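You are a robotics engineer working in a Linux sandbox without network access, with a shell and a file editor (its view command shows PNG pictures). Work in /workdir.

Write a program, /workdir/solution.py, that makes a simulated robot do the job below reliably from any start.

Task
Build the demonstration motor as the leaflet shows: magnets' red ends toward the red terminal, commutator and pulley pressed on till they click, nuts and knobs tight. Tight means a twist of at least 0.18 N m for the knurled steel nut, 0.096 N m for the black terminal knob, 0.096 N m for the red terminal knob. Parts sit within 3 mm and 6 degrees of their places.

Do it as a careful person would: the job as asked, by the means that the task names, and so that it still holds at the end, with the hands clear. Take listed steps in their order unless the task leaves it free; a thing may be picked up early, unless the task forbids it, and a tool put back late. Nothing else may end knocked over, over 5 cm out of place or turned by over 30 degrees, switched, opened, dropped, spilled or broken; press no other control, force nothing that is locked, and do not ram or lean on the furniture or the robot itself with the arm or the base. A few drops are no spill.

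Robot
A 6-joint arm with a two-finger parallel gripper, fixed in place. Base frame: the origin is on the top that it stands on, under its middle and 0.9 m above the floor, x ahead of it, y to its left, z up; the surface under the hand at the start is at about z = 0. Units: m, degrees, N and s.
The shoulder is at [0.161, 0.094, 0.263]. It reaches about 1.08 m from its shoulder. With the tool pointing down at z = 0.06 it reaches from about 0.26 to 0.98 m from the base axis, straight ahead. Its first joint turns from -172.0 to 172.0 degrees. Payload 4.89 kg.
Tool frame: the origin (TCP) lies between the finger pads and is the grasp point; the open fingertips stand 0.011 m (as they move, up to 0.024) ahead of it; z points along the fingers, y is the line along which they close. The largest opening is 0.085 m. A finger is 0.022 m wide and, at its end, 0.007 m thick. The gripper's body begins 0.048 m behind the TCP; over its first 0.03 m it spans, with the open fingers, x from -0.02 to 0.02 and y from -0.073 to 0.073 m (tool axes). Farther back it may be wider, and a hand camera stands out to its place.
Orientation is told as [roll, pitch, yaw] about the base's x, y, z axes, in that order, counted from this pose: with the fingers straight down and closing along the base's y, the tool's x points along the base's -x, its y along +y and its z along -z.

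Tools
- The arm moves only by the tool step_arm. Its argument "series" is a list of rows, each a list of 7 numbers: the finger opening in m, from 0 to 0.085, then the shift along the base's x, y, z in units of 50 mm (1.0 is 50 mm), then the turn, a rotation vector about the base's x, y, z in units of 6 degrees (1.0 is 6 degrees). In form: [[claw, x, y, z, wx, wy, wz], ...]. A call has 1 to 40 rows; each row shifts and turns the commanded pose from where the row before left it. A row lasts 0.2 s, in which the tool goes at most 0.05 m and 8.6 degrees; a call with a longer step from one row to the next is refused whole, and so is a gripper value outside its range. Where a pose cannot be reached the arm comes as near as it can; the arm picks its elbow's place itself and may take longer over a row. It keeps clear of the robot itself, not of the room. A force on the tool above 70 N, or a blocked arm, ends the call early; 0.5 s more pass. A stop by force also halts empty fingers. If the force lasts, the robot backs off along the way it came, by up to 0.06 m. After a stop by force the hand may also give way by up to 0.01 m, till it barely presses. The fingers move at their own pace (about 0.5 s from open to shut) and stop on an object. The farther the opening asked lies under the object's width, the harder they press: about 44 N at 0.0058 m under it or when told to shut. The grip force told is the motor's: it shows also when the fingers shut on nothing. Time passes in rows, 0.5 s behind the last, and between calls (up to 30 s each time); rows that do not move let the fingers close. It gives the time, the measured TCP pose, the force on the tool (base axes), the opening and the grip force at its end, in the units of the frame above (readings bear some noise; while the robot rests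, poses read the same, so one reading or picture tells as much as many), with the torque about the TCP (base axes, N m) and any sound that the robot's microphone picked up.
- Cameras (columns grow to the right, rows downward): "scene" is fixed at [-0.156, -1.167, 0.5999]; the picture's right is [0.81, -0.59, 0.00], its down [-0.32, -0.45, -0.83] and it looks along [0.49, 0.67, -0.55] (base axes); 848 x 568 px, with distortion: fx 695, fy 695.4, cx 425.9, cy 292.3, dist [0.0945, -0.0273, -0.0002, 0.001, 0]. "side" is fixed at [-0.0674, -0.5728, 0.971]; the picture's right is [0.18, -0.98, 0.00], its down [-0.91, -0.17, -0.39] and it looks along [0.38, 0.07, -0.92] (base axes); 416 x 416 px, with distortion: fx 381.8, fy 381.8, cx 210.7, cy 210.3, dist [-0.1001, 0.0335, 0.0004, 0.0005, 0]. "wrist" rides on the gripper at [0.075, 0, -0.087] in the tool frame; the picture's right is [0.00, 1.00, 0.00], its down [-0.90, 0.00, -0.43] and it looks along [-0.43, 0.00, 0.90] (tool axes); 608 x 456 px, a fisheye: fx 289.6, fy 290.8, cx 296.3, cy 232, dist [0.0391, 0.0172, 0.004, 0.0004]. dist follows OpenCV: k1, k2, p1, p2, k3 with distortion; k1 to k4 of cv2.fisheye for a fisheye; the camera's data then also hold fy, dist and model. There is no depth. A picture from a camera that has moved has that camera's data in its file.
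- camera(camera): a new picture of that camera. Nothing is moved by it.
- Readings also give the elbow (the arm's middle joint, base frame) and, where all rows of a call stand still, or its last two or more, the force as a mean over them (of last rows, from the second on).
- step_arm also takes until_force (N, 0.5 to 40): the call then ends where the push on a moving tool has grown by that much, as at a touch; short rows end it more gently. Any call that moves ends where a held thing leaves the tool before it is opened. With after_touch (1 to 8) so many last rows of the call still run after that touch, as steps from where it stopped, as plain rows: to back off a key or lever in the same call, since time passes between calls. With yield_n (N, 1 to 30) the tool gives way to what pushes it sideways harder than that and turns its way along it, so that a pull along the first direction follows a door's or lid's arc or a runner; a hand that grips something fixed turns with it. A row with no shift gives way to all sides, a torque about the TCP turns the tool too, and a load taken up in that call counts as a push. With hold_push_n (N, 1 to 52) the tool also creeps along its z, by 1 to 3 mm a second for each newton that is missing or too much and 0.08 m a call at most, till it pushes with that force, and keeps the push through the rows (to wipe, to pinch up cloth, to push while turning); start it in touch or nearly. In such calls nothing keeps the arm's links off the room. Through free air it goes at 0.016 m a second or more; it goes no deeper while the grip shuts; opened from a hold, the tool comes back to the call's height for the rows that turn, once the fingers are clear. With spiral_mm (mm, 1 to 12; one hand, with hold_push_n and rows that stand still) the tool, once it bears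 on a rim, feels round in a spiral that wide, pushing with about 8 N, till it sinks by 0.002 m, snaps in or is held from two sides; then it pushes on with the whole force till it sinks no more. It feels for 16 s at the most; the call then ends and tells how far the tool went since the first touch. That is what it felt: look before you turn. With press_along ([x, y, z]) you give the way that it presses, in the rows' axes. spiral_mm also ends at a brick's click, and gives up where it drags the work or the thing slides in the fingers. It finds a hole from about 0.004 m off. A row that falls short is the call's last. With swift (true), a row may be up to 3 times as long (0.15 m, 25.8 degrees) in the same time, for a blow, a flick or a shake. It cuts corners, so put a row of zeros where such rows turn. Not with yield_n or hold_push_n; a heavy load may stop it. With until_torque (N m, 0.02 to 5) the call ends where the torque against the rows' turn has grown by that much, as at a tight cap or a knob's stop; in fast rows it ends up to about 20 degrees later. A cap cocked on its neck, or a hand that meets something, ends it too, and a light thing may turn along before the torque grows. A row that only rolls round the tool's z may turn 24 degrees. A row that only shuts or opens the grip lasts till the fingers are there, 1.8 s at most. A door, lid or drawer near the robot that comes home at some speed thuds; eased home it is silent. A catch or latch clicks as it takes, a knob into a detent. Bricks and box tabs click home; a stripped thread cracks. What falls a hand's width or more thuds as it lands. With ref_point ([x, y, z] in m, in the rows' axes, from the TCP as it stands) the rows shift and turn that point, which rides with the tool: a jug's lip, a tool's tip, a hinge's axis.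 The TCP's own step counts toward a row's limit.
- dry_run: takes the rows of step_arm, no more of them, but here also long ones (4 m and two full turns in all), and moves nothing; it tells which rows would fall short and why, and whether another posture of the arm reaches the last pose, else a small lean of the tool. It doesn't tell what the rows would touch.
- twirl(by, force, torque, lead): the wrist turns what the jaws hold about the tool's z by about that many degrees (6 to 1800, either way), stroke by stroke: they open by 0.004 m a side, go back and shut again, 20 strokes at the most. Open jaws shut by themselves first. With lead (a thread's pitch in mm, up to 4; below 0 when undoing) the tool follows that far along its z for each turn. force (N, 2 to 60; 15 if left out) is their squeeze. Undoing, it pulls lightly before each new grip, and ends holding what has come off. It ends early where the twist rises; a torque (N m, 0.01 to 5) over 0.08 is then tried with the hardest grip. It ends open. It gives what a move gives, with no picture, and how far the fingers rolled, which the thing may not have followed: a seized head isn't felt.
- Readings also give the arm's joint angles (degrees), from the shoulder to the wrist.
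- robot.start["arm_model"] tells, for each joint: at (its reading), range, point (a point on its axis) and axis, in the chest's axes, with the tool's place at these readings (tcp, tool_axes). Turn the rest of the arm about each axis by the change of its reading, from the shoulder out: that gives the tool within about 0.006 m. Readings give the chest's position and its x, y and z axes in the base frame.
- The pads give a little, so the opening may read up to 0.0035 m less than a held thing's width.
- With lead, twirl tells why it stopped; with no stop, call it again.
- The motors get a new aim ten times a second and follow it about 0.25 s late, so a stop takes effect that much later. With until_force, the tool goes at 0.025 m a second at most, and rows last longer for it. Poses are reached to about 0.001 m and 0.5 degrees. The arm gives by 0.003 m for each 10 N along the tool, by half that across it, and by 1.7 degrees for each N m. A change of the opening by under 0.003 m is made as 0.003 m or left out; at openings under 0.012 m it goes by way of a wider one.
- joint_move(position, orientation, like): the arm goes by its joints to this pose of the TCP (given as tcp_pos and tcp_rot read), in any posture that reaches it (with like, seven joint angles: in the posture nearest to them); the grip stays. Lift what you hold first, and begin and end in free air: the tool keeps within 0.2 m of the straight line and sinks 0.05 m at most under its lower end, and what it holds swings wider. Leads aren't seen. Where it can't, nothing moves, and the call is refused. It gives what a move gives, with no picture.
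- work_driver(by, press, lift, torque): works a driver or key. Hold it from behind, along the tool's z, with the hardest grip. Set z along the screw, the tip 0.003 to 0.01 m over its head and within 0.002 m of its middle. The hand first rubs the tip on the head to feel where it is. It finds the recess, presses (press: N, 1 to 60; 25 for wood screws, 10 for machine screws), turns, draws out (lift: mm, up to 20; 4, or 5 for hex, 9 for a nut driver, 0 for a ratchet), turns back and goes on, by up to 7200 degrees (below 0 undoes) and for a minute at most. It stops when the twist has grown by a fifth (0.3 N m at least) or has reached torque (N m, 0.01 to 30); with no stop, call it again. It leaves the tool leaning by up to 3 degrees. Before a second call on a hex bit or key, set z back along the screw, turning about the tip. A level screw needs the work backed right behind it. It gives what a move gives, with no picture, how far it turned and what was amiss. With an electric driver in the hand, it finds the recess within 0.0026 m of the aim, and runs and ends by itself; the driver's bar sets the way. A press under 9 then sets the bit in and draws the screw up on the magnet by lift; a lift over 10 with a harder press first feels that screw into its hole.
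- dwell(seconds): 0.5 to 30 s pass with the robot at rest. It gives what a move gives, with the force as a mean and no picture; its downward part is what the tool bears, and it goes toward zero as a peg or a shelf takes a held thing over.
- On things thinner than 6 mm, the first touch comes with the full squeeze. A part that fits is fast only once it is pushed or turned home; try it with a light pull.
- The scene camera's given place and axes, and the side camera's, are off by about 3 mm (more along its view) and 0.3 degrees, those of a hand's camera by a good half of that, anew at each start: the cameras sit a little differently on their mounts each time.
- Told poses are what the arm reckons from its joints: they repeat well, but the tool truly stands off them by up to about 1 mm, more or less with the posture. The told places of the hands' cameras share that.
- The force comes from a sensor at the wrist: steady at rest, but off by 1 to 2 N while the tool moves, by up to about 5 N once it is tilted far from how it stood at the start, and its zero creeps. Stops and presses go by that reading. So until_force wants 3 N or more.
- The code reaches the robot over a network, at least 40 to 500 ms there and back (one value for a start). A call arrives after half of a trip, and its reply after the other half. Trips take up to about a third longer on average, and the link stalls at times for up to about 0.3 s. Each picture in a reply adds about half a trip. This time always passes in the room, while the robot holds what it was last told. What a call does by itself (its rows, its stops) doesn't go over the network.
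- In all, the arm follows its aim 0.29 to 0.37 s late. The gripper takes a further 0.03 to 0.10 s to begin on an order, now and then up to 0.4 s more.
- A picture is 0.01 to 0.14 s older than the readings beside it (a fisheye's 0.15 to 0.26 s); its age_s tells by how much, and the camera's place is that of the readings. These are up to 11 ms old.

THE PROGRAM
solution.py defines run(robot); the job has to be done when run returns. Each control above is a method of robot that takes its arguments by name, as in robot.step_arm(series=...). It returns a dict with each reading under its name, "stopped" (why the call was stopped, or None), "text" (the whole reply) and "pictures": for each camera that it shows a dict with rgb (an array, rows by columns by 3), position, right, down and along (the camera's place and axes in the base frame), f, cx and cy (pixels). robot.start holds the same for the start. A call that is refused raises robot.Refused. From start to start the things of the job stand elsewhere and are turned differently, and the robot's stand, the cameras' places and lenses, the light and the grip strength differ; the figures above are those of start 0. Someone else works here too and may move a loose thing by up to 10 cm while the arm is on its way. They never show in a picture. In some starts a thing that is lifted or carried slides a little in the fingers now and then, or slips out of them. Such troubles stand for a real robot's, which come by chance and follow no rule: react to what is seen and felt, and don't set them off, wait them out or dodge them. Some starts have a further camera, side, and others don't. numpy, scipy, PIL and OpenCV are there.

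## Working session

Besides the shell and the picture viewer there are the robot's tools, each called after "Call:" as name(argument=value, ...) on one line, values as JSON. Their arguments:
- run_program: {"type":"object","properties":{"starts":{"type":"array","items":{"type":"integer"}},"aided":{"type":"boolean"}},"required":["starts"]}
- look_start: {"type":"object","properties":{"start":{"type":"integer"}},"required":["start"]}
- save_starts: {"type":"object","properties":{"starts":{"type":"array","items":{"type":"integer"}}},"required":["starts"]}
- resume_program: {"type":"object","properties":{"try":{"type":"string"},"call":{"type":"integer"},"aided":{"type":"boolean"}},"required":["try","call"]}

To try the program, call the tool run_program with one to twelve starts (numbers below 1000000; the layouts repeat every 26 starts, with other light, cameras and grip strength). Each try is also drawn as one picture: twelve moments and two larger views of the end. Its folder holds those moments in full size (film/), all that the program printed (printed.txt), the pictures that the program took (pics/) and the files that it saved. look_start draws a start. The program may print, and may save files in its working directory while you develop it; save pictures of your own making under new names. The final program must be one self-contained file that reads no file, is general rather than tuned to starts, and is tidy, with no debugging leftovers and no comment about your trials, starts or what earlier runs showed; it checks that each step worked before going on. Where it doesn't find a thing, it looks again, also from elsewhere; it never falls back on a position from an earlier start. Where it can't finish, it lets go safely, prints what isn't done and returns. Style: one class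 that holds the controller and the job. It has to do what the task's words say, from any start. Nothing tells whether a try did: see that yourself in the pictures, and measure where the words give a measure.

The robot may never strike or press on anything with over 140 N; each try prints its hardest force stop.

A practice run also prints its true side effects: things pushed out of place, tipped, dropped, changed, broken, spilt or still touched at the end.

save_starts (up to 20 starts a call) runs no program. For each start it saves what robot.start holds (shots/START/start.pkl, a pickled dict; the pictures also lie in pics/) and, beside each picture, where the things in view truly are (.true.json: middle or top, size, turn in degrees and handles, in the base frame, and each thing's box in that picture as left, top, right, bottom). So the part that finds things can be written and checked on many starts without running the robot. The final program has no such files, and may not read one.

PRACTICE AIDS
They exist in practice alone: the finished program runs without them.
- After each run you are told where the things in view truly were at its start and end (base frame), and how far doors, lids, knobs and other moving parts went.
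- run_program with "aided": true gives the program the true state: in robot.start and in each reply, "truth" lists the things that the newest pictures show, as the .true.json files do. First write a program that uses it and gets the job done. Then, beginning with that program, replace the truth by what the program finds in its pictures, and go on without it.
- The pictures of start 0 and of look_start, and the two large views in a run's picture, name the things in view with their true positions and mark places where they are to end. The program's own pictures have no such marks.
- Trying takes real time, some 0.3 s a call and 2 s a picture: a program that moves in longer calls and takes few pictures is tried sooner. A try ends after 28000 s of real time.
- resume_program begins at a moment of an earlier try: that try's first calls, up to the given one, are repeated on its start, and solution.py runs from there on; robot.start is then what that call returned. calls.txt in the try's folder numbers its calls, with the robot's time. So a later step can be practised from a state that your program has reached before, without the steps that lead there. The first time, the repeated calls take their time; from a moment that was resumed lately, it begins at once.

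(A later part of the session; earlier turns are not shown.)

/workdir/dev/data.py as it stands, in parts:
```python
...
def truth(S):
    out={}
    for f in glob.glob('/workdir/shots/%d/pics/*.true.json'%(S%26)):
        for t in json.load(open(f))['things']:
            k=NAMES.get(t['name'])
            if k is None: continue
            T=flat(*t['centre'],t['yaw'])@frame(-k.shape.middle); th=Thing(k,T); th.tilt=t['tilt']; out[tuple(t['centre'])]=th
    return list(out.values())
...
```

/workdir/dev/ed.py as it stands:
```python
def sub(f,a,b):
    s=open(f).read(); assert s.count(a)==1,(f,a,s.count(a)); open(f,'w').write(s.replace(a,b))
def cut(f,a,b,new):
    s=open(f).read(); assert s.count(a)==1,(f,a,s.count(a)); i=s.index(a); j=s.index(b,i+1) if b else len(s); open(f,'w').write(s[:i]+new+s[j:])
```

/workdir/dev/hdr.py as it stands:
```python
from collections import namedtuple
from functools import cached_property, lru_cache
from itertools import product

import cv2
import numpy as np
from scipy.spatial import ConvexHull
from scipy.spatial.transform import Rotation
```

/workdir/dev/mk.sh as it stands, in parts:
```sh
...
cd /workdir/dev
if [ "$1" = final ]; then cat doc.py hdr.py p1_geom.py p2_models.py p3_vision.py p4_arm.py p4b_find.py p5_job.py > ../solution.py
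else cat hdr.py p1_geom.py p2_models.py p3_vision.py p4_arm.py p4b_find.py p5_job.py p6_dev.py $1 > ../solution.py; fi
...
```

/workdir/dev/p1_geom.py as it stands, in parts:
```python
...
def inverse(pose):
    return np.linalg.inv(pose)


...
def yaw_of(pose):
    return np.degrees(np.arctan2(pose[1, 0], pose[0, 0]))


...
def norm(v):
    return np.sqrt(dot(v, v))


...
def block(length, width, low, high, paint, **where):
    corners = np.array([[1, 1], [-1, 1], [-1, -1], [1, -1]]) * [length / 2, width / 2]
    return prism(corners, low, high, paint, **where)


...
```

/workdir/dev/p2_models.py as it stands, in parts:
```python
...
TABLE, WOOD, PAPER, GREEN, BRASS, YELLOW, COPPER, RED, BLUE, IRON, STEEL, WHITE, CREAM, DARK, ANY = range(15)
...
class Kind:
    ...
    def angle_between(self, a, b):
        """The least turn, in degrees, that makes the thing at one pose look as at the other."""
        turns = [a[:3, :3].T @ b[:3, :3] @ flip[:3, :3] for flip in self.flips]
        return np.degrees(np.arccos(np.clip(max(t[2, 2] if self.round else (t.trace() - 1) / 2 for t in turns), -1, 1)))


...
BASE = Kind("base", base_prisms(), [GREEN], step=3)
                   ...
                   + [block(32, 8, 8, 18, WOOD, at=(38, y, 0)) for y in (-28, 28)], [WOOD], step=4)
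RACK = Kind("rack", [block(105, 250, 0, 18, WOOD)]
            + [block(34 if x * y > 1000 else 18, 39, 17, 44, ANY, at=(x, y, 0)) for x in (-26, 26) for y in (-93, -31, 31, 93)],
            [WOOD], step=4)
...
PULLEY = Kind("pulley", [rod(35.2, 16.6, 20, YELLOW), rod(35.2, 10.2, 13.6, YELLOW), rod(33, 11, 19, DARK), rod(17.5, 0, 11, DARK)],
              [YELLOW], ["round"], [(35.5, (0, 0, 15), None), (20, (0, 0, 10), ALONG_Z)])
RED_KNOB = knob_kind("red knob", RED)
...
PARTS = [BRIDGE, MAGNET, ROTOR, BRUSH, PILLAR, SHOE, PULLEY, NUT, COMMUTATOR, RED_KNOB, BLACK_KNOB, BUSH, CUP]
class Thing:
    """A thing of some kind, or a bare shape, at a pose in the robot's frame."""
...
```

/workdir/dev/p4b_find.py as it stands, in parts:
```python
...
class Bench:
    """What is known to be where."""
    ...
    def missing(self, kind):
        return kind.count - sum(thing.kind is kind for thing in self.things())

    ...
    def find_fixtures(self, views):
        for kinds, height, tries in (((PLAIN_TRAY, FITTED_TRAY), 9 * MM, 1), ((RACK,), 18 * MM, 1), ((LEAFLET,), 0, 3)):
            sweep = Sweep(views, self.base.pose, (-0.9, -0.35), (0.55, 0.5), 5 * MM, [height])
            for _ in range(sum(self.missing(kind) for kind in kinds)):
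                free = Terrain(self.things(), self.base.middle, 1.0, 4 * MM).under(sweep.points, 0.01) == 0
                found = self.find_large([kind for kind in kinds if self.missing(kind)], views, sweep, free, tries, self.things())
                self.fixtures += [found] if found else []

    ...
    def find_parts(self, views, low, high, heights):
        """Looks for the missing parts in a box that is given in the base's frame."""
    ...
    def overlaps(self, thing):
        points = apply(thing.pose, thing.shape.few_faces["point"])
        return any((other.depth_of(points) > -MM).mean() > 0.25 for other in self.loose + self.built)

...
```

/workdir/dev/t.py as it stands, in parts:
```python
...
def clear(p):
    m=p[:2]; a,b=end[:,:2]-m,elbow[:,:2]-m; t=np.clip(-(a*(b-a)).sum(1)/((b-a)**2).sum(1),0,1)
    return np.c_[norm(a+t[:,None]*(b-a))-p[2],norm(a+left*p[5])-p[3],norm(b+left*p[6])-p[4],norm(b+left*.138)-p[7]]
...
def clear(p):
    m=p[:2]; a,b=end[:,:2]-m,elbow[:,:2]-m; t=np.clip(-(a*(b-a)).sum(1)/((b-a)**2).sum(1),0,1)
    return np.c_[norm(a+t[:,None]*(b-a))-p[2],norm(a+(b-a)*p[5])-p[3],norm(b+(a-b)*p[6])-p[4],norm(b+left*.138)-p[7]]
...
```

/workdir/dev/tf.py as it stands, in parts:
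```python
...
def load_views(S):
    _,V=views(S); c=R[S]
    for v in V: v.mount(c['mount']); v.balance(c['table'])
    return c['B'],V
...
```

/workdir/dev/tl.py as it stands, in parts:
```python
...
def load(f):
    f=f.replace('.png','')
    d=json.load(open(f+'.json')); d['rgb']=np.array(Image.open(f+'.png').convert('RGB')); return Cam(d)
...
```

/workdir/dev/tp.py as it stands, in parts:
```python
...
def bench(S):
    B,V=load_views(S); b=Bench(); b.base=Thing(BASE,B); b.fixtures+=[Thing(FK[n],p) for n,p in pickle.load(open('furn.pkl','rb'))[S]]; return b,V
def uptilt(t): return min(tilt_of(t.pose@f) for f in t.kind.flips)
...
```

View /tmp/v.png

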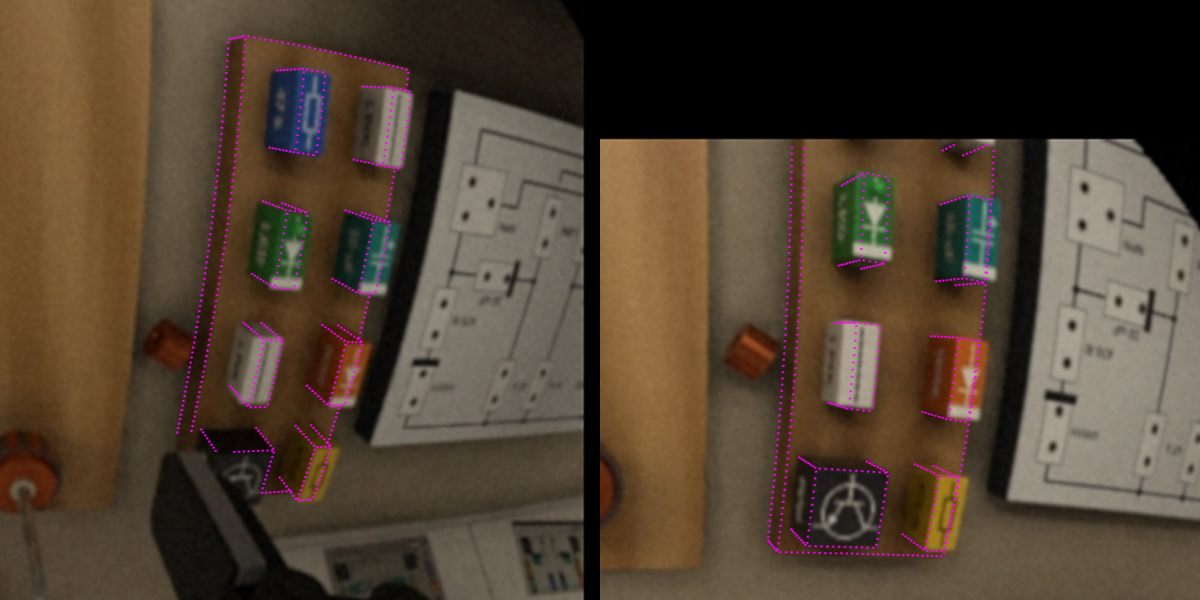

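```bash
cd /workdir/dev; python3 - <<'E'
from ed import *
sub('p2_models.py','[block(105, 250, 0, 18, WOOD)]','[block(96, 248, 0, 18, WOOD)]')
sub('p2_models.py','block(34 if x * y > 1000 else 18, 39, 17, 44, ANY, at=(x, y, 0)) for x in (-26, 26) for y in (-93, -31, 31, 93)','block(36 if x * y > 1000 else 18, 36, 17, 42, ANY, at=(x, y, 0)) for x in (-25, 25) for y in (-93, -31, 31, 93)')
E
cat > tall.py <<'E'
from tp import *
G=[]; old=Bench.identify
def ident(s,*a):
    g=old(s,*a); G.append(g); return g
Bench.identify=ident
F=pickle.load(open('furn.pkl','rb'))
for S in map(int,sys.argv[1:]):
    B,V=load_views(S); b=Bench(); b.base=Thing(BASE,B); t0=time.time(); b.find_fixtures(V); G.clear()
    pickle.dump([(t.kind.name,t.pose) for t in b.fixtures[1:]],open('/tmp/furn%d.pkl'%S,'wb'))
    print(S,[(t.kind.name[:6],*((inverse(B)@t.pose)[:2,3]*1000).round().tolist(),round(float(yaw_of(inverse(B)@t.pose)),1)) for t in b.fixtures[1:]])
    b.find_parts(V,b.LOW,b.HIGH,np.arange(0.008, 0.05, 0.009)); T=truth(S); line='   %.0fs '%(time.time()-t0); sc={id(g.thing):g.score for g in G}
    for t in b.loose:
        m=min(T,key=lambda o:norm(o.middle-t.middle)); d=norm(m.middle-t.middle); line+='%s %.2f'%(t.kind.name[-4:],sc[id(t)])
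        ok=m.kind is t.kind and d<.003 and abs(uptilt(t)-min(m.tilt,180-m.tilt))<6 and (m.tilt>3 or t.kind.angle_between(t.pose,m.pose)<6)
        if t.kind in (PULLEY,RED_KNOB) and d>.02: line+=' t%.0f'%uptilt(t)
        elif not ok: line+=' BAD(%s d%.0f t%.0f/%.0f a%.0f)'%(m.kind.name[-4:],d*1000,uptilt(t),m.tilt,t.kind.angle_between(t.pose,m.pose))
        line+=', '
    rej=[g for g in G if g.thing and g.thing not in b.loose and g.score>.4 and not b.overlaps(g.thing)]
    print(line,'MISSING' if len(b.loose)<18 else '',[k.name for k in PARTS if b.missing(k)],'rej',[(g.thing.kind.name[-4:],round(float(g.score),2)) for g in rej],flush=True)
    pickle.dump([(t.kind.name,t.pose) for t in b.loose],open('/tmp/loose%d.pkl'%S,'wb'))
E
python3 - <<'E'
from ed import *
sub('/workdir/dev/tp.py',"for n,p in pickle.load(open('furn.pkl','rb'))[S]]","for n,p in pickle.load(open('/tmp/furn%d.pkl'%S,'rb'))]")
E
export OMP_NUM_THREADS=1 OPENBLAS_NUM_THREADS=1; (python3 tall.py 28 31 33 35 39 41 > /tmp/c1.txt &  python3 tall.py 45 46 48 49 50 > /tmp/c2.txt; wait); cat /tmp/c1.txt /tmp/c2.txt
```

```text
28 [('tray', -212.0, 35.0, 0.0), ('tray w', 221.0, 22.0, -1.3), ('rack', -371.0, 29.0, -179.5), ('leafle', 2.0, 208.0, 0.1), ('leafle', -616.0, 209.0, -0.2)]
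   30s idge 0.90, gnet 0.86, gnet 0.84, otor 0.75, lder 0.68, lder 0.66, llar 0.62, llar 0.61, shoe 0.79, lley 0.74 t0,  nut 0.75,  nut 0.72, ator 0.62, knob 0.83 t0, knob 0.76, bush 0.80,  cup 0.74,  MISSING ['pole shoe'] rej [('knob', 0.49), ('llar', 0.42)]
31 [('tray', -226.0, 28.0, 1.2), ('tray w', 212.0, 35.0, -0.2), ('rack', -371.0, 28.0, -178.1), ('leafle', 2.0, 208.0, -0.0), ('leafle', -617.0, 209.0, -0.4)]
   19s idge 0.87, gnet 0.89, gnet 0.88, otor 0.71, lder 0.73, lder 0.71, llar 0.64, llar 0.64, shoe 0.86, shoe 0.78, lley 0.82 t0,  nut 0.87,  nut 0.86, ator 0.74, knob 0.80 t0, knob 0.78, bush 0.79,  cup 0.80,   [] rej [('llar', 0.4)]
33 [('tray', -223.0, 19.0, -1.9), ('tray w', 217.0, 41.0, -3.9), ('rack', -371.0, 30.0, -179.7), ('leafle', -615.0, 209.0, -0.1), ('leafle', 11.0, 208.0, 0.0)]
   20s idge 0.92, gnet 0.93, gnet 0.92, otor 0.81, lder 0.80, lder 0.77, llar 0.75, llar 0.74, shoe 0.80, shoe 0.68 BAD(shoe d11 t90/60 a90), lley 0.77 t0,  nut 0.87,  nut 0.86, ator 0.73, knob 0.90 t0, knob 0.83, bush 0.86,  cup 0.82,   [] rej []
35 [('tray', -212.0, 35.0, -0.0), ('tray w', 239.0, 30.0, 1.0), ('rack', -371.0, 29.0, -179.4), ('leafle', -12.0, 208.0, 0.1), ('leafle', -618.0, 209.0, -0.2)]
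   15s idge 0.94, gnet 0.91, gnet 0.89, otor 0.78, lder 0.84, lder 0.82, llar 0.75, llar 0.75, shoe 0.92, shoe 0.80, lley 0.69 t49,  nut 0.90,  nut 0.84, ator 0.68, knob 0.91 t0, knob 0.86, bush 0.86,  cup 0.86,   [] rej []
39 [('tray', -198.0, 41.0, 1.0), ('tray w', 212.0, 35.0, -0.1), ('rack', -371.0, 29.0, -179.6), ('leafle', -616.0, 209.0, -0.3), ('leafle', 11.0, 208.0, -0.0)]
   19s idge 0.92, gnet 0.91, gnet 0.89, otor 0.76, lder 0.75, lder 0.75, llar 0.73, llar 0.72, shoe 0.88, shoe 0.85, lley 0.71 t49,  nut 0.87,  nut 0.86, ator 0.61, knob 0.86 t0, knob 0.76, bush 0.84,  cup 0.85,   [] rej []
41 [('tray', -226.0, 30.0, 4.5), ('tray w', 231.0, -3.0, 0.7), ('rack', -371.0, 29.0, -179.6), ('leafle', 28.0, 203.0, 0.8), ('leafle', -616.0, 209.0, -0.5)]
   20s idge 0.77 BAD(idge d7 t0/0 a1), gnet 0.90, gnet 0.88, otor 0.84, lder 0.83, lder 0.79, llar 0.71, llar 0.70, shoe 0.85, shoe 0.84, lley 0.75 t0,  nut 0.83, ator 0.71, knob 0.89 t0, knob 0.84,  cup 0.77,  MISSING ['knurled nut', 'flanged bush'] rej []
45 [('tray', -212.0, 35.0, -0.0), ('tray w', 245.0, 5.0, -6.2), ('rack', -371.0, 29.0, -179.6), ('leafle', 2.0, 208.0, 0.0), ('leafle', -616.0, 209.0, -0.3)]
   20s idge 0.92, gnet 0.92, gnet 0.90, otor 0.77, lder 0.82, lder 0.79, llar 0.75, llar 0.73, shoe 0.81, shoe 0.77, lley 0.64 t52,  nut 0.83,  nut 0.82, ator 0.68, knob 0.88 t0, knob 0.80, bush 0.84,  cup 0.86,   [] rej []
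46 [('tray', -208.0, 18.0, 179.7), ('tray w', 227.0, 45.0, -2.9), ('rack', -371.0, 29.0, -179.6), ('leafle', 2.0, 208.0, 0.1), ('leafle', -616.0, 208.0, -0.2)]
   20s idge 0.83, gnet 0.89, gnet 0.88, otor 0.72, lder 0.76, lder 0.74, llar 0.72, llar 0.68, shoe 0.89, shoe 0.72, lley 0.84 t0,  nut 0.83,  nut 0.83, ator 0.65, knob 0.87 t0, knob 0.80, bush 0.80,  cup 0.76,   [] rej []
48 [('tray', -212.0, 35.0, 0.0), ('tray w', 222.0, 25.0, -2.9), ('rack', -372.0, 28.0, -178.1), ('leafle', 7.0, 207.0, -0.2), ('leafle', -616.0, 209.0, -0.1)]
   23s idge 0.85, gnet 0.83, gnet 0.81, otor 0.69, lder 0.70, lder 0.69, llar 0.66, llar 0.64, shoe 0.79, shoe 0.78, lley 0.78 t0,  nut 0.78,  nut 0.75, ator 0.67, knob 0.77 t0, knob 0.77, bush 0.71,  cup 0.74,   [] rej []
49 [('tray', -217.0, 26.0, -0.2), ('tray w', 212.0, 35.0, -0.1), ('rack', -372.0, 28.0, -178.5), ('leafle', -616.0, 209.0, -0.1), ('leafle', 12.0, 208.0, -0.0)]
   23s idge 0.88, gnet 0.91, gnet 0.88, otor 0.80, lder 0.79, lder 0.76, llar 0.78, llar 0.72, shoe 0.86, shoe 0.86, lley 0.68 t55,  nut 0.89,  nut 0.86, ator 0.76, knob 0.87 t0, knob 0.82, bush 0.74,  cup 0.85,   [] rej []
50 [('tray', -212.0, 35.0, 0.1), ('tray w', 204.0, 32.0, 3.0), ('rack', -371.0, 29.0, -179.6), ('leafle', 2.0, 209.0, 0.0), ('leafle', -616.0, 209.0, -0.2)]
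   17s idge 0.88, gnet 0.93, gnet 0.87, otor 0.76, lder 0.80, lder 0.76, llar 0.73, llar 0.71, shoe 0.88, shoe 0.82, lley 0.82 t0,  nut 0.88,  nut 0.85, ator 0.70, knob 0.87 t0, knob 0.80, bush 0.85,  cup 0.83,   [] rej []
```

```bash
cd /workdir; ls; ls dev; wc -l dev/*.py; cat dev/mk.sh; ls runs | tail -20
```

```text
__pycache__
dev
pics
runs
shots
solution.py
start0
base.pkl
cal.pkl
data.py
dimfit.py
e1.py
e10.py
e2.py
e3.py
e4.py
e5.py
e6.py
e7.py
e8.py
e9.py
ed.py
exp0.py
fitb2.py
fitb3.py
fitbase.py
fitobs.py
fitobs2.py
fitobs3.py
fitpaint.py
fitparts.py
furn.pkl
gmm.py
handchk.py
hdr.py
label.py
lib.py
mk.sh
mke.sh
mos2.py
mosaic.py
p1_geom.py
p2_models.py
p3_vision.py
p4_arm.py
p4b_find.py
p4b_old.py
p5_job.py
p6_dev.py
paints.txt
pul.py
rl.py
samples.pkl
showfit.py
slide.py
survey0.py
t.py
t1.py
t2.py
t3.py
t4.py
t5.py
t6.py
t7.py
tall.py
tb.py
tb2.py
tc.py
tchain.py
tf.py
tl.py
tp.py
tp2.py
tp3.py
tp4.py
tp5.py
tp6.py
tplan.py
x1.py
yel.py
    24 dev/data.py
    72 dev/dimfit.py
     9 dev/e1.py
    24 dev/e10.py
     7 dev/e2.py
     8 dev/e3.py
     9 dev/e4.py
    15 dev/e5.py
    11 dev/e6.py
    15 dev/e7.py
    15 dev/e8.py
    17 dev/e9.py
     4 dev/ed.py
    99 dev/exp0.py
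    13 dev/fitb2.py
    22 dev/fitb3.py
    21 dev/fitbase.py
    15 dev/fitobs.py
    19 dev/fitobs2.py
    19 dev/fitobs3.py
    20 dev/fitpaint.py
    48 dev/fitparts.py
    12 dev/gmm.py
    10 dev/handchk.py
     9 dev/hdr.py
    39 dev/label.py
     4 dev/lib.py
     9 dev/mos2.py
    16 dev/mosaic.py
   242 dev/p1_geom.py
   196 dev/p2_models.py
   296 dev/p3_vision.py
   190 dev/p4_arm.py
   298 dev/p4b_find.py
   102 dev/p4b_old.py
   743 dev/p5_job.py
    73 dev/p6_dev.py
    17 dev/pul.py
    34 dev/rl.py
    13 dev/showfit.py
    19 dev/slide.py
    44 dev/survey0.py
    27 dev/t.py
    18 dev/t1.py
    18 dev/t2.py
     5 dev/t3.py
     3 dev/t4.py
    16 dev/t5.py
    17 dev/t6.py
    32 dev/t7.py
    20 dev/tall.py
    11 dev/tb.py
     9 dev/tb2.py
    12 dev/tc.py
    25 dev/tchain.py
    25 dev/tf.py
    52 dev/tl.py
    17 dev/tp.py
     9 dev/tp2.py
    11 dev/tp3.py
    12 dev/tp4.py
     7 dev/tp5.py
     9 dev/tp6.py
    20 dev/tplan.py
     6 dev/x1.py
    14 dev/yel.py
  3267 total
#!/bin/bash
cd /workdir/dev
if [ "$1" = final ]; then cat doc.py hdr.py p1_geom.py p2_models.py p3_vision.py p4_arm.py p4b_find.py p5_job.py > ../solution.py
else cat hdr.py p1_geom.py p2_models.py p3_vision.py p4_arm.py p4b_find.py p5_job.py p6_dev.py $1 > ../solution.py; fi
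python3 -m py_compile ../solution.py && python3 -m pyflakes ../solution.py 2>/dev/null; wc -l ../solution.py
013_start0
014_start0
015_start0
016_start0
017_start0
018_start0
019_start0
020_start0
021_start0
022_start0
023_start0
024_start0
024_start2
024_start3
024_start4
025_start3
026_start0
026_start27
026_start4
026_start6
```

```bash
cd /workdir/dev; cat hdr.py p1_geom.py p2_models.py
```

```text
from collections import namedtuple
from functools import cached_property, lru_cache
from itertools import product

import cv2
import numpy as np
from scipy.spatial import ConvexHull
from scipy.spatial.transform import Rotation

MM = 0.001
UP = np.array([0.0, 0.0, 1.0])


# ---------------------------------------------------------------- poses

def frame(place=(0, 0, 0), turn=(0, 0, 0)):
    """4 x 4 pose from a place and a rotation vector in degrees."""
    pose = np.eye(4)
    pose[:3, :3] = cv2.Rodrigues(np.radians(np.asarray(turn, float)))[0]
    pose[:3, 3] = place
    return pose


def flat(x=0.0, y=0.0, z=0.0, yaw=0.0):
    return frame((x, y, z), (0, 0, yaw))


def inverse(pose):
    return np.linalg.inv(pose)


def apply(pose, points):
    return np.asarray(points, float) @ pose[:3, :3].T + pose[:3, 3]


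def shifted(pose, by):
    moved = pose.copy()
    moved[..., :3, 3] += by
    return moved


def turned(pose, turn, about):
    """The pose turned by a rotation vector (degrees) about a point."""
    return frame(about, turn) @ frame(-np.asarray(about, float)) @ pose


def tipped(axis):
    """The least turn that brings z onto this axis."""
    return frame(turn=unit(np.cross(UP, axis) + [1e-9, 0, 0]) * np.degrees(np.arccos(np.clip(axis[2], -1, 1))))


def turn_between(a, b):
    return Rotation.from_matrix(b[:3, :3] @ a[:3, :3].T).as_rotvec(degrees=True)


def yaw_of(pose):
    return np.degrees(np.arctan2(pose[1, 0], pose[0, 0]))


def tilt_of(pose):
    return np.degrees(np.arccos(np.clip(pose[2, 2], -1, 1)))


def wrapped(angle):
    return (angle + 180) % 360 - 180


def dot(a, b):
    return np.einsum("...i,...i", a, b)


def norm(v):
    return np.sqrt(dot(v, v))


def unit(v):
    return v / (norm(v)[..., None] + 1e-15)


def sphere(count):
    """Directions spread evenly over the sphere."""
    k = np.arange(count) + 0.5
    z = 1 - 2 * k / count
    a = k * np.pi * (3 - np.sqrt(5))
    return np.c_[np.sqrt(1 - z * z) * np.cos(a), np.sqrt(1 - z * z) * np.sin(a), z]


# ---------------------------------------------------------------- shapes (drawn in mm)

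Prism = namedtuple("Prism", "outline low high paint cap pose")


def prism(outline, low, high, paint, cap=None, at=(0, 0, 0), turn=(0, 0, 0)):
    return Prism(np.asarray(outline, float) * MM, low * MM, high * MM, paint, paint if cap is None else cap,
                 frame(np.asarray(at) * MM, turn))


def rod(diameter, low, high, paint, sides=24, **where):
    a = np.arange(sides) * 2 * np.pi / sides
    return prism(np.c_[np.cos(a), np.sin(a)] * diameter / 2, low, high, paint, **where)


def block(length, width, low, high, paint, **where):
    corners = np.array([[1, 1], [-1, 1], [-1, -1], [1, -1]]) * [length / 2, width / 2]
    return prism(corners, low, high, paint, **where)


def spot(diameter, height, paint, facing=1, **where):
    """A round mark on a face that looks up (or down)."""
    low, high = sorted((height - 0.5 * facing, height + 0.1 * facing))
    return rod(diameter, low, high, paint, sides=16, **where)


def fence(length, width, wall, low, high, paint, at=(0, 0, 0), yaw=0.0):
    """Four walls round a pocket of this inner size."""
    place = flat(*at, yaw)
    walls = []
    for side in (1, -1):
        walls.append(block(wall, width + 2 * wall, low, high, paint, turn=(0, 0, yaw),
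                           at=apply(place, (side * (length + wall) / 2, 0, 0))))
        walls.append(block(length + wall, wall, low, high - 0.05, paint, turn=(0, 0, yaw),
                           at=apply(place, (0, side * (width + wall) / 2, 0))))
    return walls


class Solid:
    """Convex pieces, each given by its bounding planes."""

    def __init__(self, hulls):
        self.hulls = hulls
        self.planes = np.vstack(hulls)
        self.first_plane = np.cumsum([0] + [len(hull) for hull in hulls[:-1]])

    def piece_distances(self, points):
        return np.maximum.reduceat(points @ self.planes[:, :3].T + self.planes[:, 3], self.first_plane, axis=1)

    def distance(self, points):
        """Lower bound of each point's distance from the body; negative inside."""
        return self.piece_distances(points).min(1)

    def hides(self, points, eye, owner=None):
        """Which of the points the body hides from the eye; a point's own piece doesn't count."""
        if not len(points):
            return np.zeros(0, bool)
        height = points @ self.planes[:, :3].T + self.planes[:, 3] + 0.3 * MM
        climb = (eye - points) @ self.planes[:, :3].T
        crossing = -height / np.where(np.abs(climb) < 1e-9, 1e-9, climb)
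        falling = climb <= -1e-9
        enter = np.maximum.reduceat(np.where(falling, crossing, 0.0), self.first_plane, axis=1)
        leave = np.minimum.reduceat(np.where(falling, 1.0, crossing), self.first_plane, axis=1)
        through = np.maximum(enter, 0) < np.minimum(leave, 1)
        if owner is not None:
            through[np.arange(len(points)), owner] = False
        return through.any(1)


class Shape(Solid):
    """A rigid body made of prisms, with samples of its edges and of its painted faces."""

    def __init__(self, prisms, step=1.5):
        super().__init__([self.bounding_planes(p) for p in prisms])
        self.prisms = prisms
        self.corners = [apply(p.pose, [(*xy, z) for xy in p.outline for z in (p.low, p.high)]) for p in prisms]
        self.centres = np.array([corners.mean(0) for corners in self.corners])
        self.radii = np.array([norm(corners - corners.mean(0)).max() for corners in self.corners])
        self.edges = self.outer([self.edge_samples(p, step * MM) for p in prisms])
        self.faces = self.outer([self.face_samples(p, step * MM) for p in prisms])
        self.few_edges, self.few_faces = self.some(self.edges, 150), self.some(self.faces, 200)
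        self.points = np.vstack(self.corners)
        self.probes = np.vstack([self.points, self.few_faces["point"]])
        self.low, self.high = self.points.min(0), self.points.max(0)
        self.middle = (self.low + self.high) / 2
        self.radius = norm(self.points - self.middle).max()

    @staticmethod
    def bounding_planes(p):
        hull = ConvexHull(p.outline).equations
        normals = np.vstack([np.c_[hull[:, :2], np.zeros(len(hull))], UP, -UP]) @ p.pose[:3, :3].T
        return np.c_[normals, np.r_[hull[:, 2], -p.high, p.low] - normals @ p.pose[:3, 3]]

    @staticmethod
    def spread(length, step):
        count = max(1, int(round(length / step)))
        return (np.arange(count) + 0.5) / count

    @classmethod
    def edge_samples(cls, p, step):
        corners = np.c_[p.outline, np.zeros(len(p.outline))]
        sides = np.roll(corners, -1, 0) - corners
        outward = unit(np.cross(sides, UP))
        rows = []
        for i, (corner, side) in enumerate(zip(corners, sides)):
            for start, run, left, right in ((corner + p.high * UP, side, outward[i], UP),
                                            (corner + p.low * UP, side, outward[i], -UP),
                                            (corner + p.low * UP, (p.high - p.low) * UP, outward[i - 1], outward[i])):
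                t = cls.spread(norm(run), step)
                rows += [np.r_[start + k * run, run / len(t), left, right] for k in t]
        rows = np.array(rows)
        turn = p.pose[:3, :3].T
        return dict(point=apply(p.pose, rows[:, :3]), run=rows[:, 3:6] @ turn,
                    left=rows[:, 6:9] @ turn, right=rows[:, 9:] @ turn)

    @classmethod
    def face_samples(cls, p, step):
        corners = np.c_[p.outline, np.zeros(len(p.outline))]
        points, areas, paints = [], [], []
        heights = p.low + (p.high - p.low) * cls.spread(p.high - p.low, step)
        for corner, side in zip(corners, np.roll(corners, -1, 0) - corners):
            t = cls.spread(norm(side), step)
            points += [corner + k * side + z * UP for k in t for z in heights]
            count = len(t) * len(heights)
            areas += [np.cross(side, UP) * (p.high - p.low) / count] * count
            paints += [p.paint] * count
        low, size = p.outline.min(0), np.ptp(p.outline, axis=0)
        contour = (p.outline / MM).astype(np.float32)
        grid = [low + size * (a, b) for a in cls.spread(size[0], step) for b in cls.spread(size[1], step)]
        grid = [g for g in grid if cv2.pointPolygonTest(contour, tuple(g / MM), False) > 0]
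        for z, facing in ((p.high, 1), (p.low, -1)):
            points += [np.r_[g, z] for g in grid]
            areas += [facing * UP * cv2.contourArea(contour) * MM * MM / len(grid)] * len(grid)
            paints += [p.cap] * len(grid)
        return dict(point=apply(p.pose, points), area=np.array(areas) @ p.pose[:3, :3].T, paint=np.array(paints))

    def outer(self, samples):
        """Joins the prisms' samples and drops those that lie inside another prism."""
        owner = np.concatenate([np.full(len(s["point"]), i) for i, s in enumerate(samples)])
        joined = {key: np.concatenate([s[key] for s in samples]) for key in samples[0]}
        depth = self.piece_distances(joined["point"])
        depth[np.arange(len(owner)), owner] = 1
        keep = depth.min(1) > -0.02 * MM
        return {key: value[keep] for key, value in dict(joined, owner=owner).items()}

    @staticmethod
    def some(samples, count):
        picked = np.random.default_rng(0).permutation(len(samples["point"]))[:count]
        return {key: value[picked] for key, value in samples.items()}

    def drawn_edges(self, eye):
        """Indices of the edge samples that show as an outline or a crease from the eye."""
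        e = self.edges
        sight = eye - e["point"]
        left, right = dot(sight, e["left"]) > 0, dot(sight, e["right"]) > 0
        sharp = dot(e["left"], e["right"]) < 0.85
        drawn = np.flatnonzero((left != right) | (sharp & left & right))
        return drawn[~self.hides(e["point"][drawn], eye, e["owner"][drawn])]

    def shown_faces(self, eye):
        """Indices of the face samples that show from the eye."""
        f = self.faces
        facing = np.flatnonzero(dot(eye - f["point"], f["area"]) > 0)
        return facing[~self.hides(f["point"][facing], eye, f["owner"][facing])]


# ---------------------------------------------------------------- the kit and the bench (mm)

TABLE, WOOD, PAPER, GREEN, BRASS, YELLOW, COPPER, RED, BLUE, IRON, STEEL, WHITE, CREAM, DARK, ANY = range(15)

PLATE = 20.0
BRUSH_ANGLE = 50.0
BRUSH_PLACES = [side * 58 * np.array([np.cos(np.radians(BRUSH_ANGLE)), np.sin(np.radians(BRUSH_ANGLE))])
                for side in (1, -1)]


def base_prisms():
    """The base: x runs toward the red terminal, y away from the terminals."""
    prisms = [block(229, 135, 5, PLATE, GREEN), rod(26.2, PLATE - 1, PLATE + 6.2, GREEN), spot(20.8, PLATE + 6.2, GREEN)]
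    for side, brush_place in zip((1, -1), BRUSH_PLACES):
        prisms += fence(17.6, 39.4, 2.2, PLATE - 1, PLATE + 6.2, GREEN, at=(side * 29, 0, 0))
        prisms += fence(56.6, 25.5, 2.2, PLATE - 1, PLATE + 22.2, GREEN, at=(side * 74, 0, 0))
        prisms += fence(19.4, 19.4, 2.2, PLATE - 1, PLATE + 10.2, GREEN, at=(*brush_place, 0), yaw=BRUSH_ANGLE)
        prisms += [block(57.7, 26.7, PLATE - 1, PLATE + 18, GREEN, at=(side * 74, 0, 0)),
                   rod(5.6, PLATE - 1, PLATE + 101.5, STEEL, sides=12, at=(0, side * 52, 0)),
                   rod(13.4, PLATE - 1, PLATE + 7.8, BRASS, at=(side * 96, -48, 0)),
                   rod(4, PLATE, PLATE + 19.7, BRASS, sides=12, at=(side * 96, -48, 0)),
                   block(14, 14, PLATE - 1, PLATE + 0.1, RED if side > 0 else DARK, at=(side * 76, -54, 0))]
    return prisms


def shoe_prisms():
    hollow = [(-8 + 4 * (1 - (y / 13) ** 2), y) for y in np.linspace(13, -13, 7)]
    return [prism([(8, -18), (8, 18), (-8, 18)] + hollow + [(-8, -18)], 0, 46, IRON)]


ALONG_X, ALONG_Y, ALONG_Z = np.eye(3)
HALF_TURNS = {"x": (180, 0, 0), "y": (0, 180, 0), "z": (0, 0, 180)}


class Kind:
    """A sort of thing. Its frame has the origin in the middle of its underside and z up as it is meant to stand.

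    paints: those that give it away in a picture.
    same: the half turns that leave it looking the same; "round" for any turn about z.
    pinches: (width, point between the fingers, line along which they close; None for any line round z).
    """

    def __init__(self, name, prisms, paints, same=(), pinches=(), count=1, step=1.5):
        self.name, self.paints, self.count = name, paints, count
        self.shape = Shape(prisms, step)
        self.pinches = [(width * MM, np.array(point) * MM, line) for width, point, line in pinches]
        self.round = "round" in same
        half_turns = {axis: turned(np.eye(4), turn, self.shape.middle) for axis, turn in HALF_TURNS.items()}
        self.flips = [np.eye(4)] + [half_turns[axis] for axis in same if axis in half_turns]
        self.lookalikes = [np.eye(4)]
        for flip in half_turns.values():
            if all(self.angle_between(flip, other) > 90 for other in self.lookalikes):
                self.lookalikes.append(flip)
        faces = self.shape.faces
        painted = np.isin(faces["paint"], paints)
        self.heart = np.average(faces["point"][painted], 0, norm(faces["area"][painted]))
        self.girth = np.median(faces["point"][painted].std(0))

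    @cached_property
    def weight(self):
        """Its centre of mass."""
        volumes = [cv2.contourArea((p.outline / MM).astype(np.float32)) * (p.high - p.low) for p in self.shape.prisms]
        return np.average(self.shape.centres, 0, volumes)

    def grounded(self, pose):
        return shifted(pose, -UP * apply(pose, self.shape.points)[:, 2].min())

    def leanings(self, rest, angle):
        """The poses, tipped by this angle from a rest, from which it sinks back into that rest."""
        paths = [[self.grounded(frame(turn=axis * angle * share) @ rest) for share in (1.25, 1, 0.6, 0.3, 0)]
                 for axis in (ALONG_X, -ALONG_X, ALONG_Y, -ALONG_Y)]
        return [path[1] for path in paths if (np.diff([apply(pose, self.weight)[2] for pose in path]) < 0).all()]

    @cached_property
    def rests(self):
        """The poses in which it can lie on a level top, each with its middle over the origin; upright first."""
        weight, faces = self.weight, ConvexHull(self.shape.points).equations
        feet = weight - (faces[:, :3] @ weight + faces[:, 3])[:, None] * faces[:, :3]
        stable = faces[(feet @ faces[:, :3].T + faces[:, 3]).max(1) < 0.005 * MM]
        ups = [UP]
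        for up in -stable[np.argsort(stable[:, 2]), :3]:
            up = np.array([norm(up[:2]), 0, up[2]]) if self.round else up
            alike = [flip[:3, :3] @ up for flip in self.flips]
            if all(abs(a[2] - b[2]) > 0.1 if self.round else a @ b < 0.97 for a in alike for b in ups):
                ups.append(up)
        return [self.grounded(inverse(tipped(up)) @ frame(-self.shape.middle)) for up in ups]

    def tilt(self, pose):
        return min(tilt_of(pose @ flip) for flip in self.flips)

    def angle_between(self, a, b):
        """The least turn, in degrees, that makes the thing at one pose look as at the other."""
        turns = [a[:3, :3].T @ b[:3, :3] @ flip[:3, :3] for flip in self.flips]
        return np.degrees(np.arccos(np.clip(max(t[2, 2] if self.round else (t.trace() - 1) / 2 for t in turns), -1, 1)))


def knob_kind(name, paint):
    return Kind(name, [rod(20, 0, 17, paint), spot(6, 0, DARK, facing=-1)], [paint], ["round"],
                [(20, (0, 0, 11), None), (17, (0, 0, 8.5), ALONG_Z)])


BASE = Kind("base", base_prisms(), [GREEN], step=3)
LEAFLET = Kind("leaflet", [block(424, 3, 0, 297, PAPER, at=(0, 1.5, 0), turn=(-29, 0, 0))], [PAPER], count=2, step=8)
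PLAIN_TRAY = Kind("tray", [block(131, 279, 0, 9, WOOD), rod(16, 8, 25, WOOD, at=(36, 106, 0)),
                           spot(8, 25, DARK, at=(36, 106, 0))], [WOOD], step=4)
FITTED_TRAY = Kind("tray with holders",
                   [block(131, 279, 0, 9, WOOD), rod(20, 8, 17, WOOD, at=(-37.6, -55, 0)), spot(13, 17, DARK, at=(-37.6, -55, 0))]
                   + [wall for y in (7.5, 62.5) for wall in fence(19, 19, 2, 8, 19, WOOD, at=(-37.8, y, 0))]
                   + [block(32, 8, 8, 18, WOOD, at=(38, y, 0)) for y in (-28, 28)], [WOOD], step=4)
RACK = Kind("rack", [block(96, 248, 0, 18, WOOD)]
            + [block(36 if x * y > 1000 else 18, 36, 17, 42, ANY, at=(x, y, 0)) for x in (-25, 25) for y in (-93, -31, 31, 93)],
            [WOOD], step=4)
PEDESTAL = Kind("pedestal", [block(290, 365, 0, 104, DARK, at=(25, -38, 0))], [DARK], step=30)

CUP = Kind("bearing cup", [rod(17.7, 0, 20, BRASS), spot(8, 20, BRASS)], [BRASS], ["round"],
           [(17.7, (0, 0, 14), None), (20, (0, 0, 10), ALONG_Z)])
SHOE = Kind("pole shoe", shoe_prisms(), [IRON], ["x"],
            [(36, (0, 0, z), ALONG_Y) for z in (34, 23, 12)] + [(16, (0, 0, z), ALONG_X) for z in (34, 12)]
            + [(46, (0, 0, 23), ALONG_Z)], count=2)
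MAGNET = Kind("bar magnet", [block(27.5, 21.8, 0, 16, paint, at=(x, 0, 0)) for x, paint in ((13.75, RED), (-13.75, BLUE))],
              [RED, BLUE], ["x"],
              [(22, (x, 0, 11), ALONG_Y) for x in (0, -12, 12)] + [(55, (0, 0, 8), ALONG_X), (16, (0, 0, 8), ALONG_Z)], count=2)
ROTOR = Kind("rotor", [rod(6, 0, 118, STEEL, sides=12), rod(40.4, 24.5, 40, COPPER), rod(32.2, 20.5, 44.5, COPPER),
                       rod(12, 40, 47.5, WHITE)], [COPPER], ["round"],
             [(6, (0, 0, z), None) for z in (104, 80, 60)] + [(40.4, (0, 0, 32), None)])
COMMUTATOR = Kind("commutator", [rod(22, 0, 16, COPPER), spot(18.6, 16, WHITE), spot(8.6, 16.1, DARK), spot(8, 0, DARK, facing=-1)],
                  [COPPER, WHITE], ["round"], [(21.6, (0, 0, 10), None), (16, (0, 0, 8), ALONG_Z)])
BRUSH = Kind("brush holder", [block(16, 16, 0, 67, DARK), block(38.8, 5.8, 57, 62, BRASS, at=(-19.4, 0, 0)),
                              block(8, 5, 57, 62, IRON, at=(-42, 0, 0)), rod(7, 66, 69, BRASS, sides=12)], [DARK], [],
             [(16, (0, 0, z), ALONG_Y) for z in (56, 36)] + [(16, (0, 0, 30), ALONG_X)], count=2)
PILLAR = Kind("pillar", [rod(16.1, 0, 78, CREAM), spot(7.5, 78, DARK), spot(7.5, 0, DARK, facing=-1)], [CREAM], ["round", "x"],
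              [(15.7, (0, 0, z), None) for z in (66, 39, 12)], count=2)
BRIDGE = Kind("bridge", [block(24, 128, 0, 8, ANY, cap=STEEL)]
              + [spot(size, z, DARK, facing=1 if z else -1, at=(0, y, 0))
                 for size, y in ((12.5, 0), (7, 52), (7, -52)) for z in (8, 0)], [STEEL], ["x", "y", "z"],
              [(24, (0, y, 5), ALONG_X) for y in (0, -20, 20)] + [(8, (0, 20, 4), ALONG_Z)])
BUSH = Kind("flanged bush", [rod(19.8, 7, 18, BRASS), rod(12, 0, 7.5, BRASS), spot(7.6, 18, BRASS), spot(6.5, 0, BRASS, facing=-1)],
            [BRASS], ["round"], [(19.7, (0, 0, 14), None), (18, (0, 0, 9), ALONG_Z)])
NUT = Kind("knurled nut", [rod(26, 4, 13.5, ANY, cap=STEEL), rod(14, 0, 4.5, ANY, cap=STEEL), spot(7.2, 13.5, DARK),
                           spot(7.2, 0, DARK, facing=-1)],
           [STEEL, IRON], ["round"], [(25.3, (0, 0, 9), None), (13.5, (0, 0, 6.7), ALONG_Z)], count=2)
PULLEY = Kind("pulley", [rod(35.2, 16.6, 20, YELLOW), rod(35.2, 10.2, 13.6, YELLOW), rod(33, 11, 19, DARK), rod(17.5, 0, 11, DARK)],
              [YELLOW], ["round"], [(35.5, (0, 0, 15), None), (20, (0, 0, 10), ALONG_Z)])
RED_KNOB = knob_kind("red knob", RED)
BLACK_KNOB = knob_kind("black knob", DARK)
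PARTS = [BRIDGE, MAGNET, ROTOR, BRUSH, PILLAR, SHOE, PULLEY, NUT, COMMUTATOR, RED_KNOB, BLACK_KNOB, BUSH, CUP]


class Thing:
    """A thing of some kind, or a bare shape, at a pose in the robot's frame."""

    def __init__(self, what, pose):
        self.kind, self.shape = (what, what.shape) if isinstance(what, Kind) else (None, what)
        self.pose, self.doubtful = pose, False

    @property
    def middle(self):
        return apply(self.pose, self.shape.middle)

    def depth_of(self, points):
        """How far inside the thing each point lies; negative outside."""
        return -self.shape.distance(apply(inverse(self.pose), points))


# ---------------------------------------------------------------- the hand

HAND_DOWN = np.diag([-1.0, 1.0, -1.0, 1.0])
CAMERA = frame((0.0751, 0, -0.0868), (0, -25.48, 0)) @ flat(yaw=90)
FULLY_OPEN = 0.085


def tip_reach(opening):
    """How far the fingertips stand ahead of the TCP at this opening."""
    return np.sqrt(0.0571 ** 2 - (opening / 2 - 0.0049) ** 2) - 0.0325


@lru_cache(maxsize=None)
def hand_shape(opening_mm, whole=True):
    """The fingers in the tool frame; if whole, with the camera and the last link of the arm."""
    inner, tip = opening_mm / 2, tip_reach(opening_mm * MM) / MM
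    wide, back = 60 + 0.12 * opening_mm, -66 - 0.15 * opening_mm
    finger = [([(inner, tip), (inner, tip - 38), (inner + 7, tip - 38), (inner + 7, tip)], 11),
              ([(inner + 6, tip - 4), (inner + 6, tip - 44), (inner + 13.5, tip - 44), (inner + 13.5, tip - 4)], 9),
              ([(inner + 2, tip - 36), (inner + 2, tip - 50), (inner + 32, tip - 50), (inner + 32, tip - 42),
                (inner + 13.5, tip - 35)], 14),
              ([(inner + 2, tip - 40), (5, -80), (20, -86), (inner + 14, tip - 40)], 20),
              ([(inner + 20, tip - 45), (25, -90), (wide, back - 18), (wide + 2, back), (inner + 33, tip - 45)], 14)]
    prisms = [prism((np.array(outline) * [side, 1])[::side], -half, half, DARK, turn=[120 / 3 ** 0.5] * 3)
              for outline, half in finger for side in (1, -1)]
    prisms.append(block(40, 50, -80, -50, DARK))
    if whole:
        prisms += [rod(77, -160, -80, DARK), rod(88, -295, -159, DARK), block(21, 34, -118, -82, DARK, at=(-45.5, 0, 0)),
                   block(36, 32, -114, -78, DARK, at=(79, 0, 0)), block(30, 20, -128, -98, DARK, at=(50, 0, 0))]
    return Shape(prisms, step=5)
```

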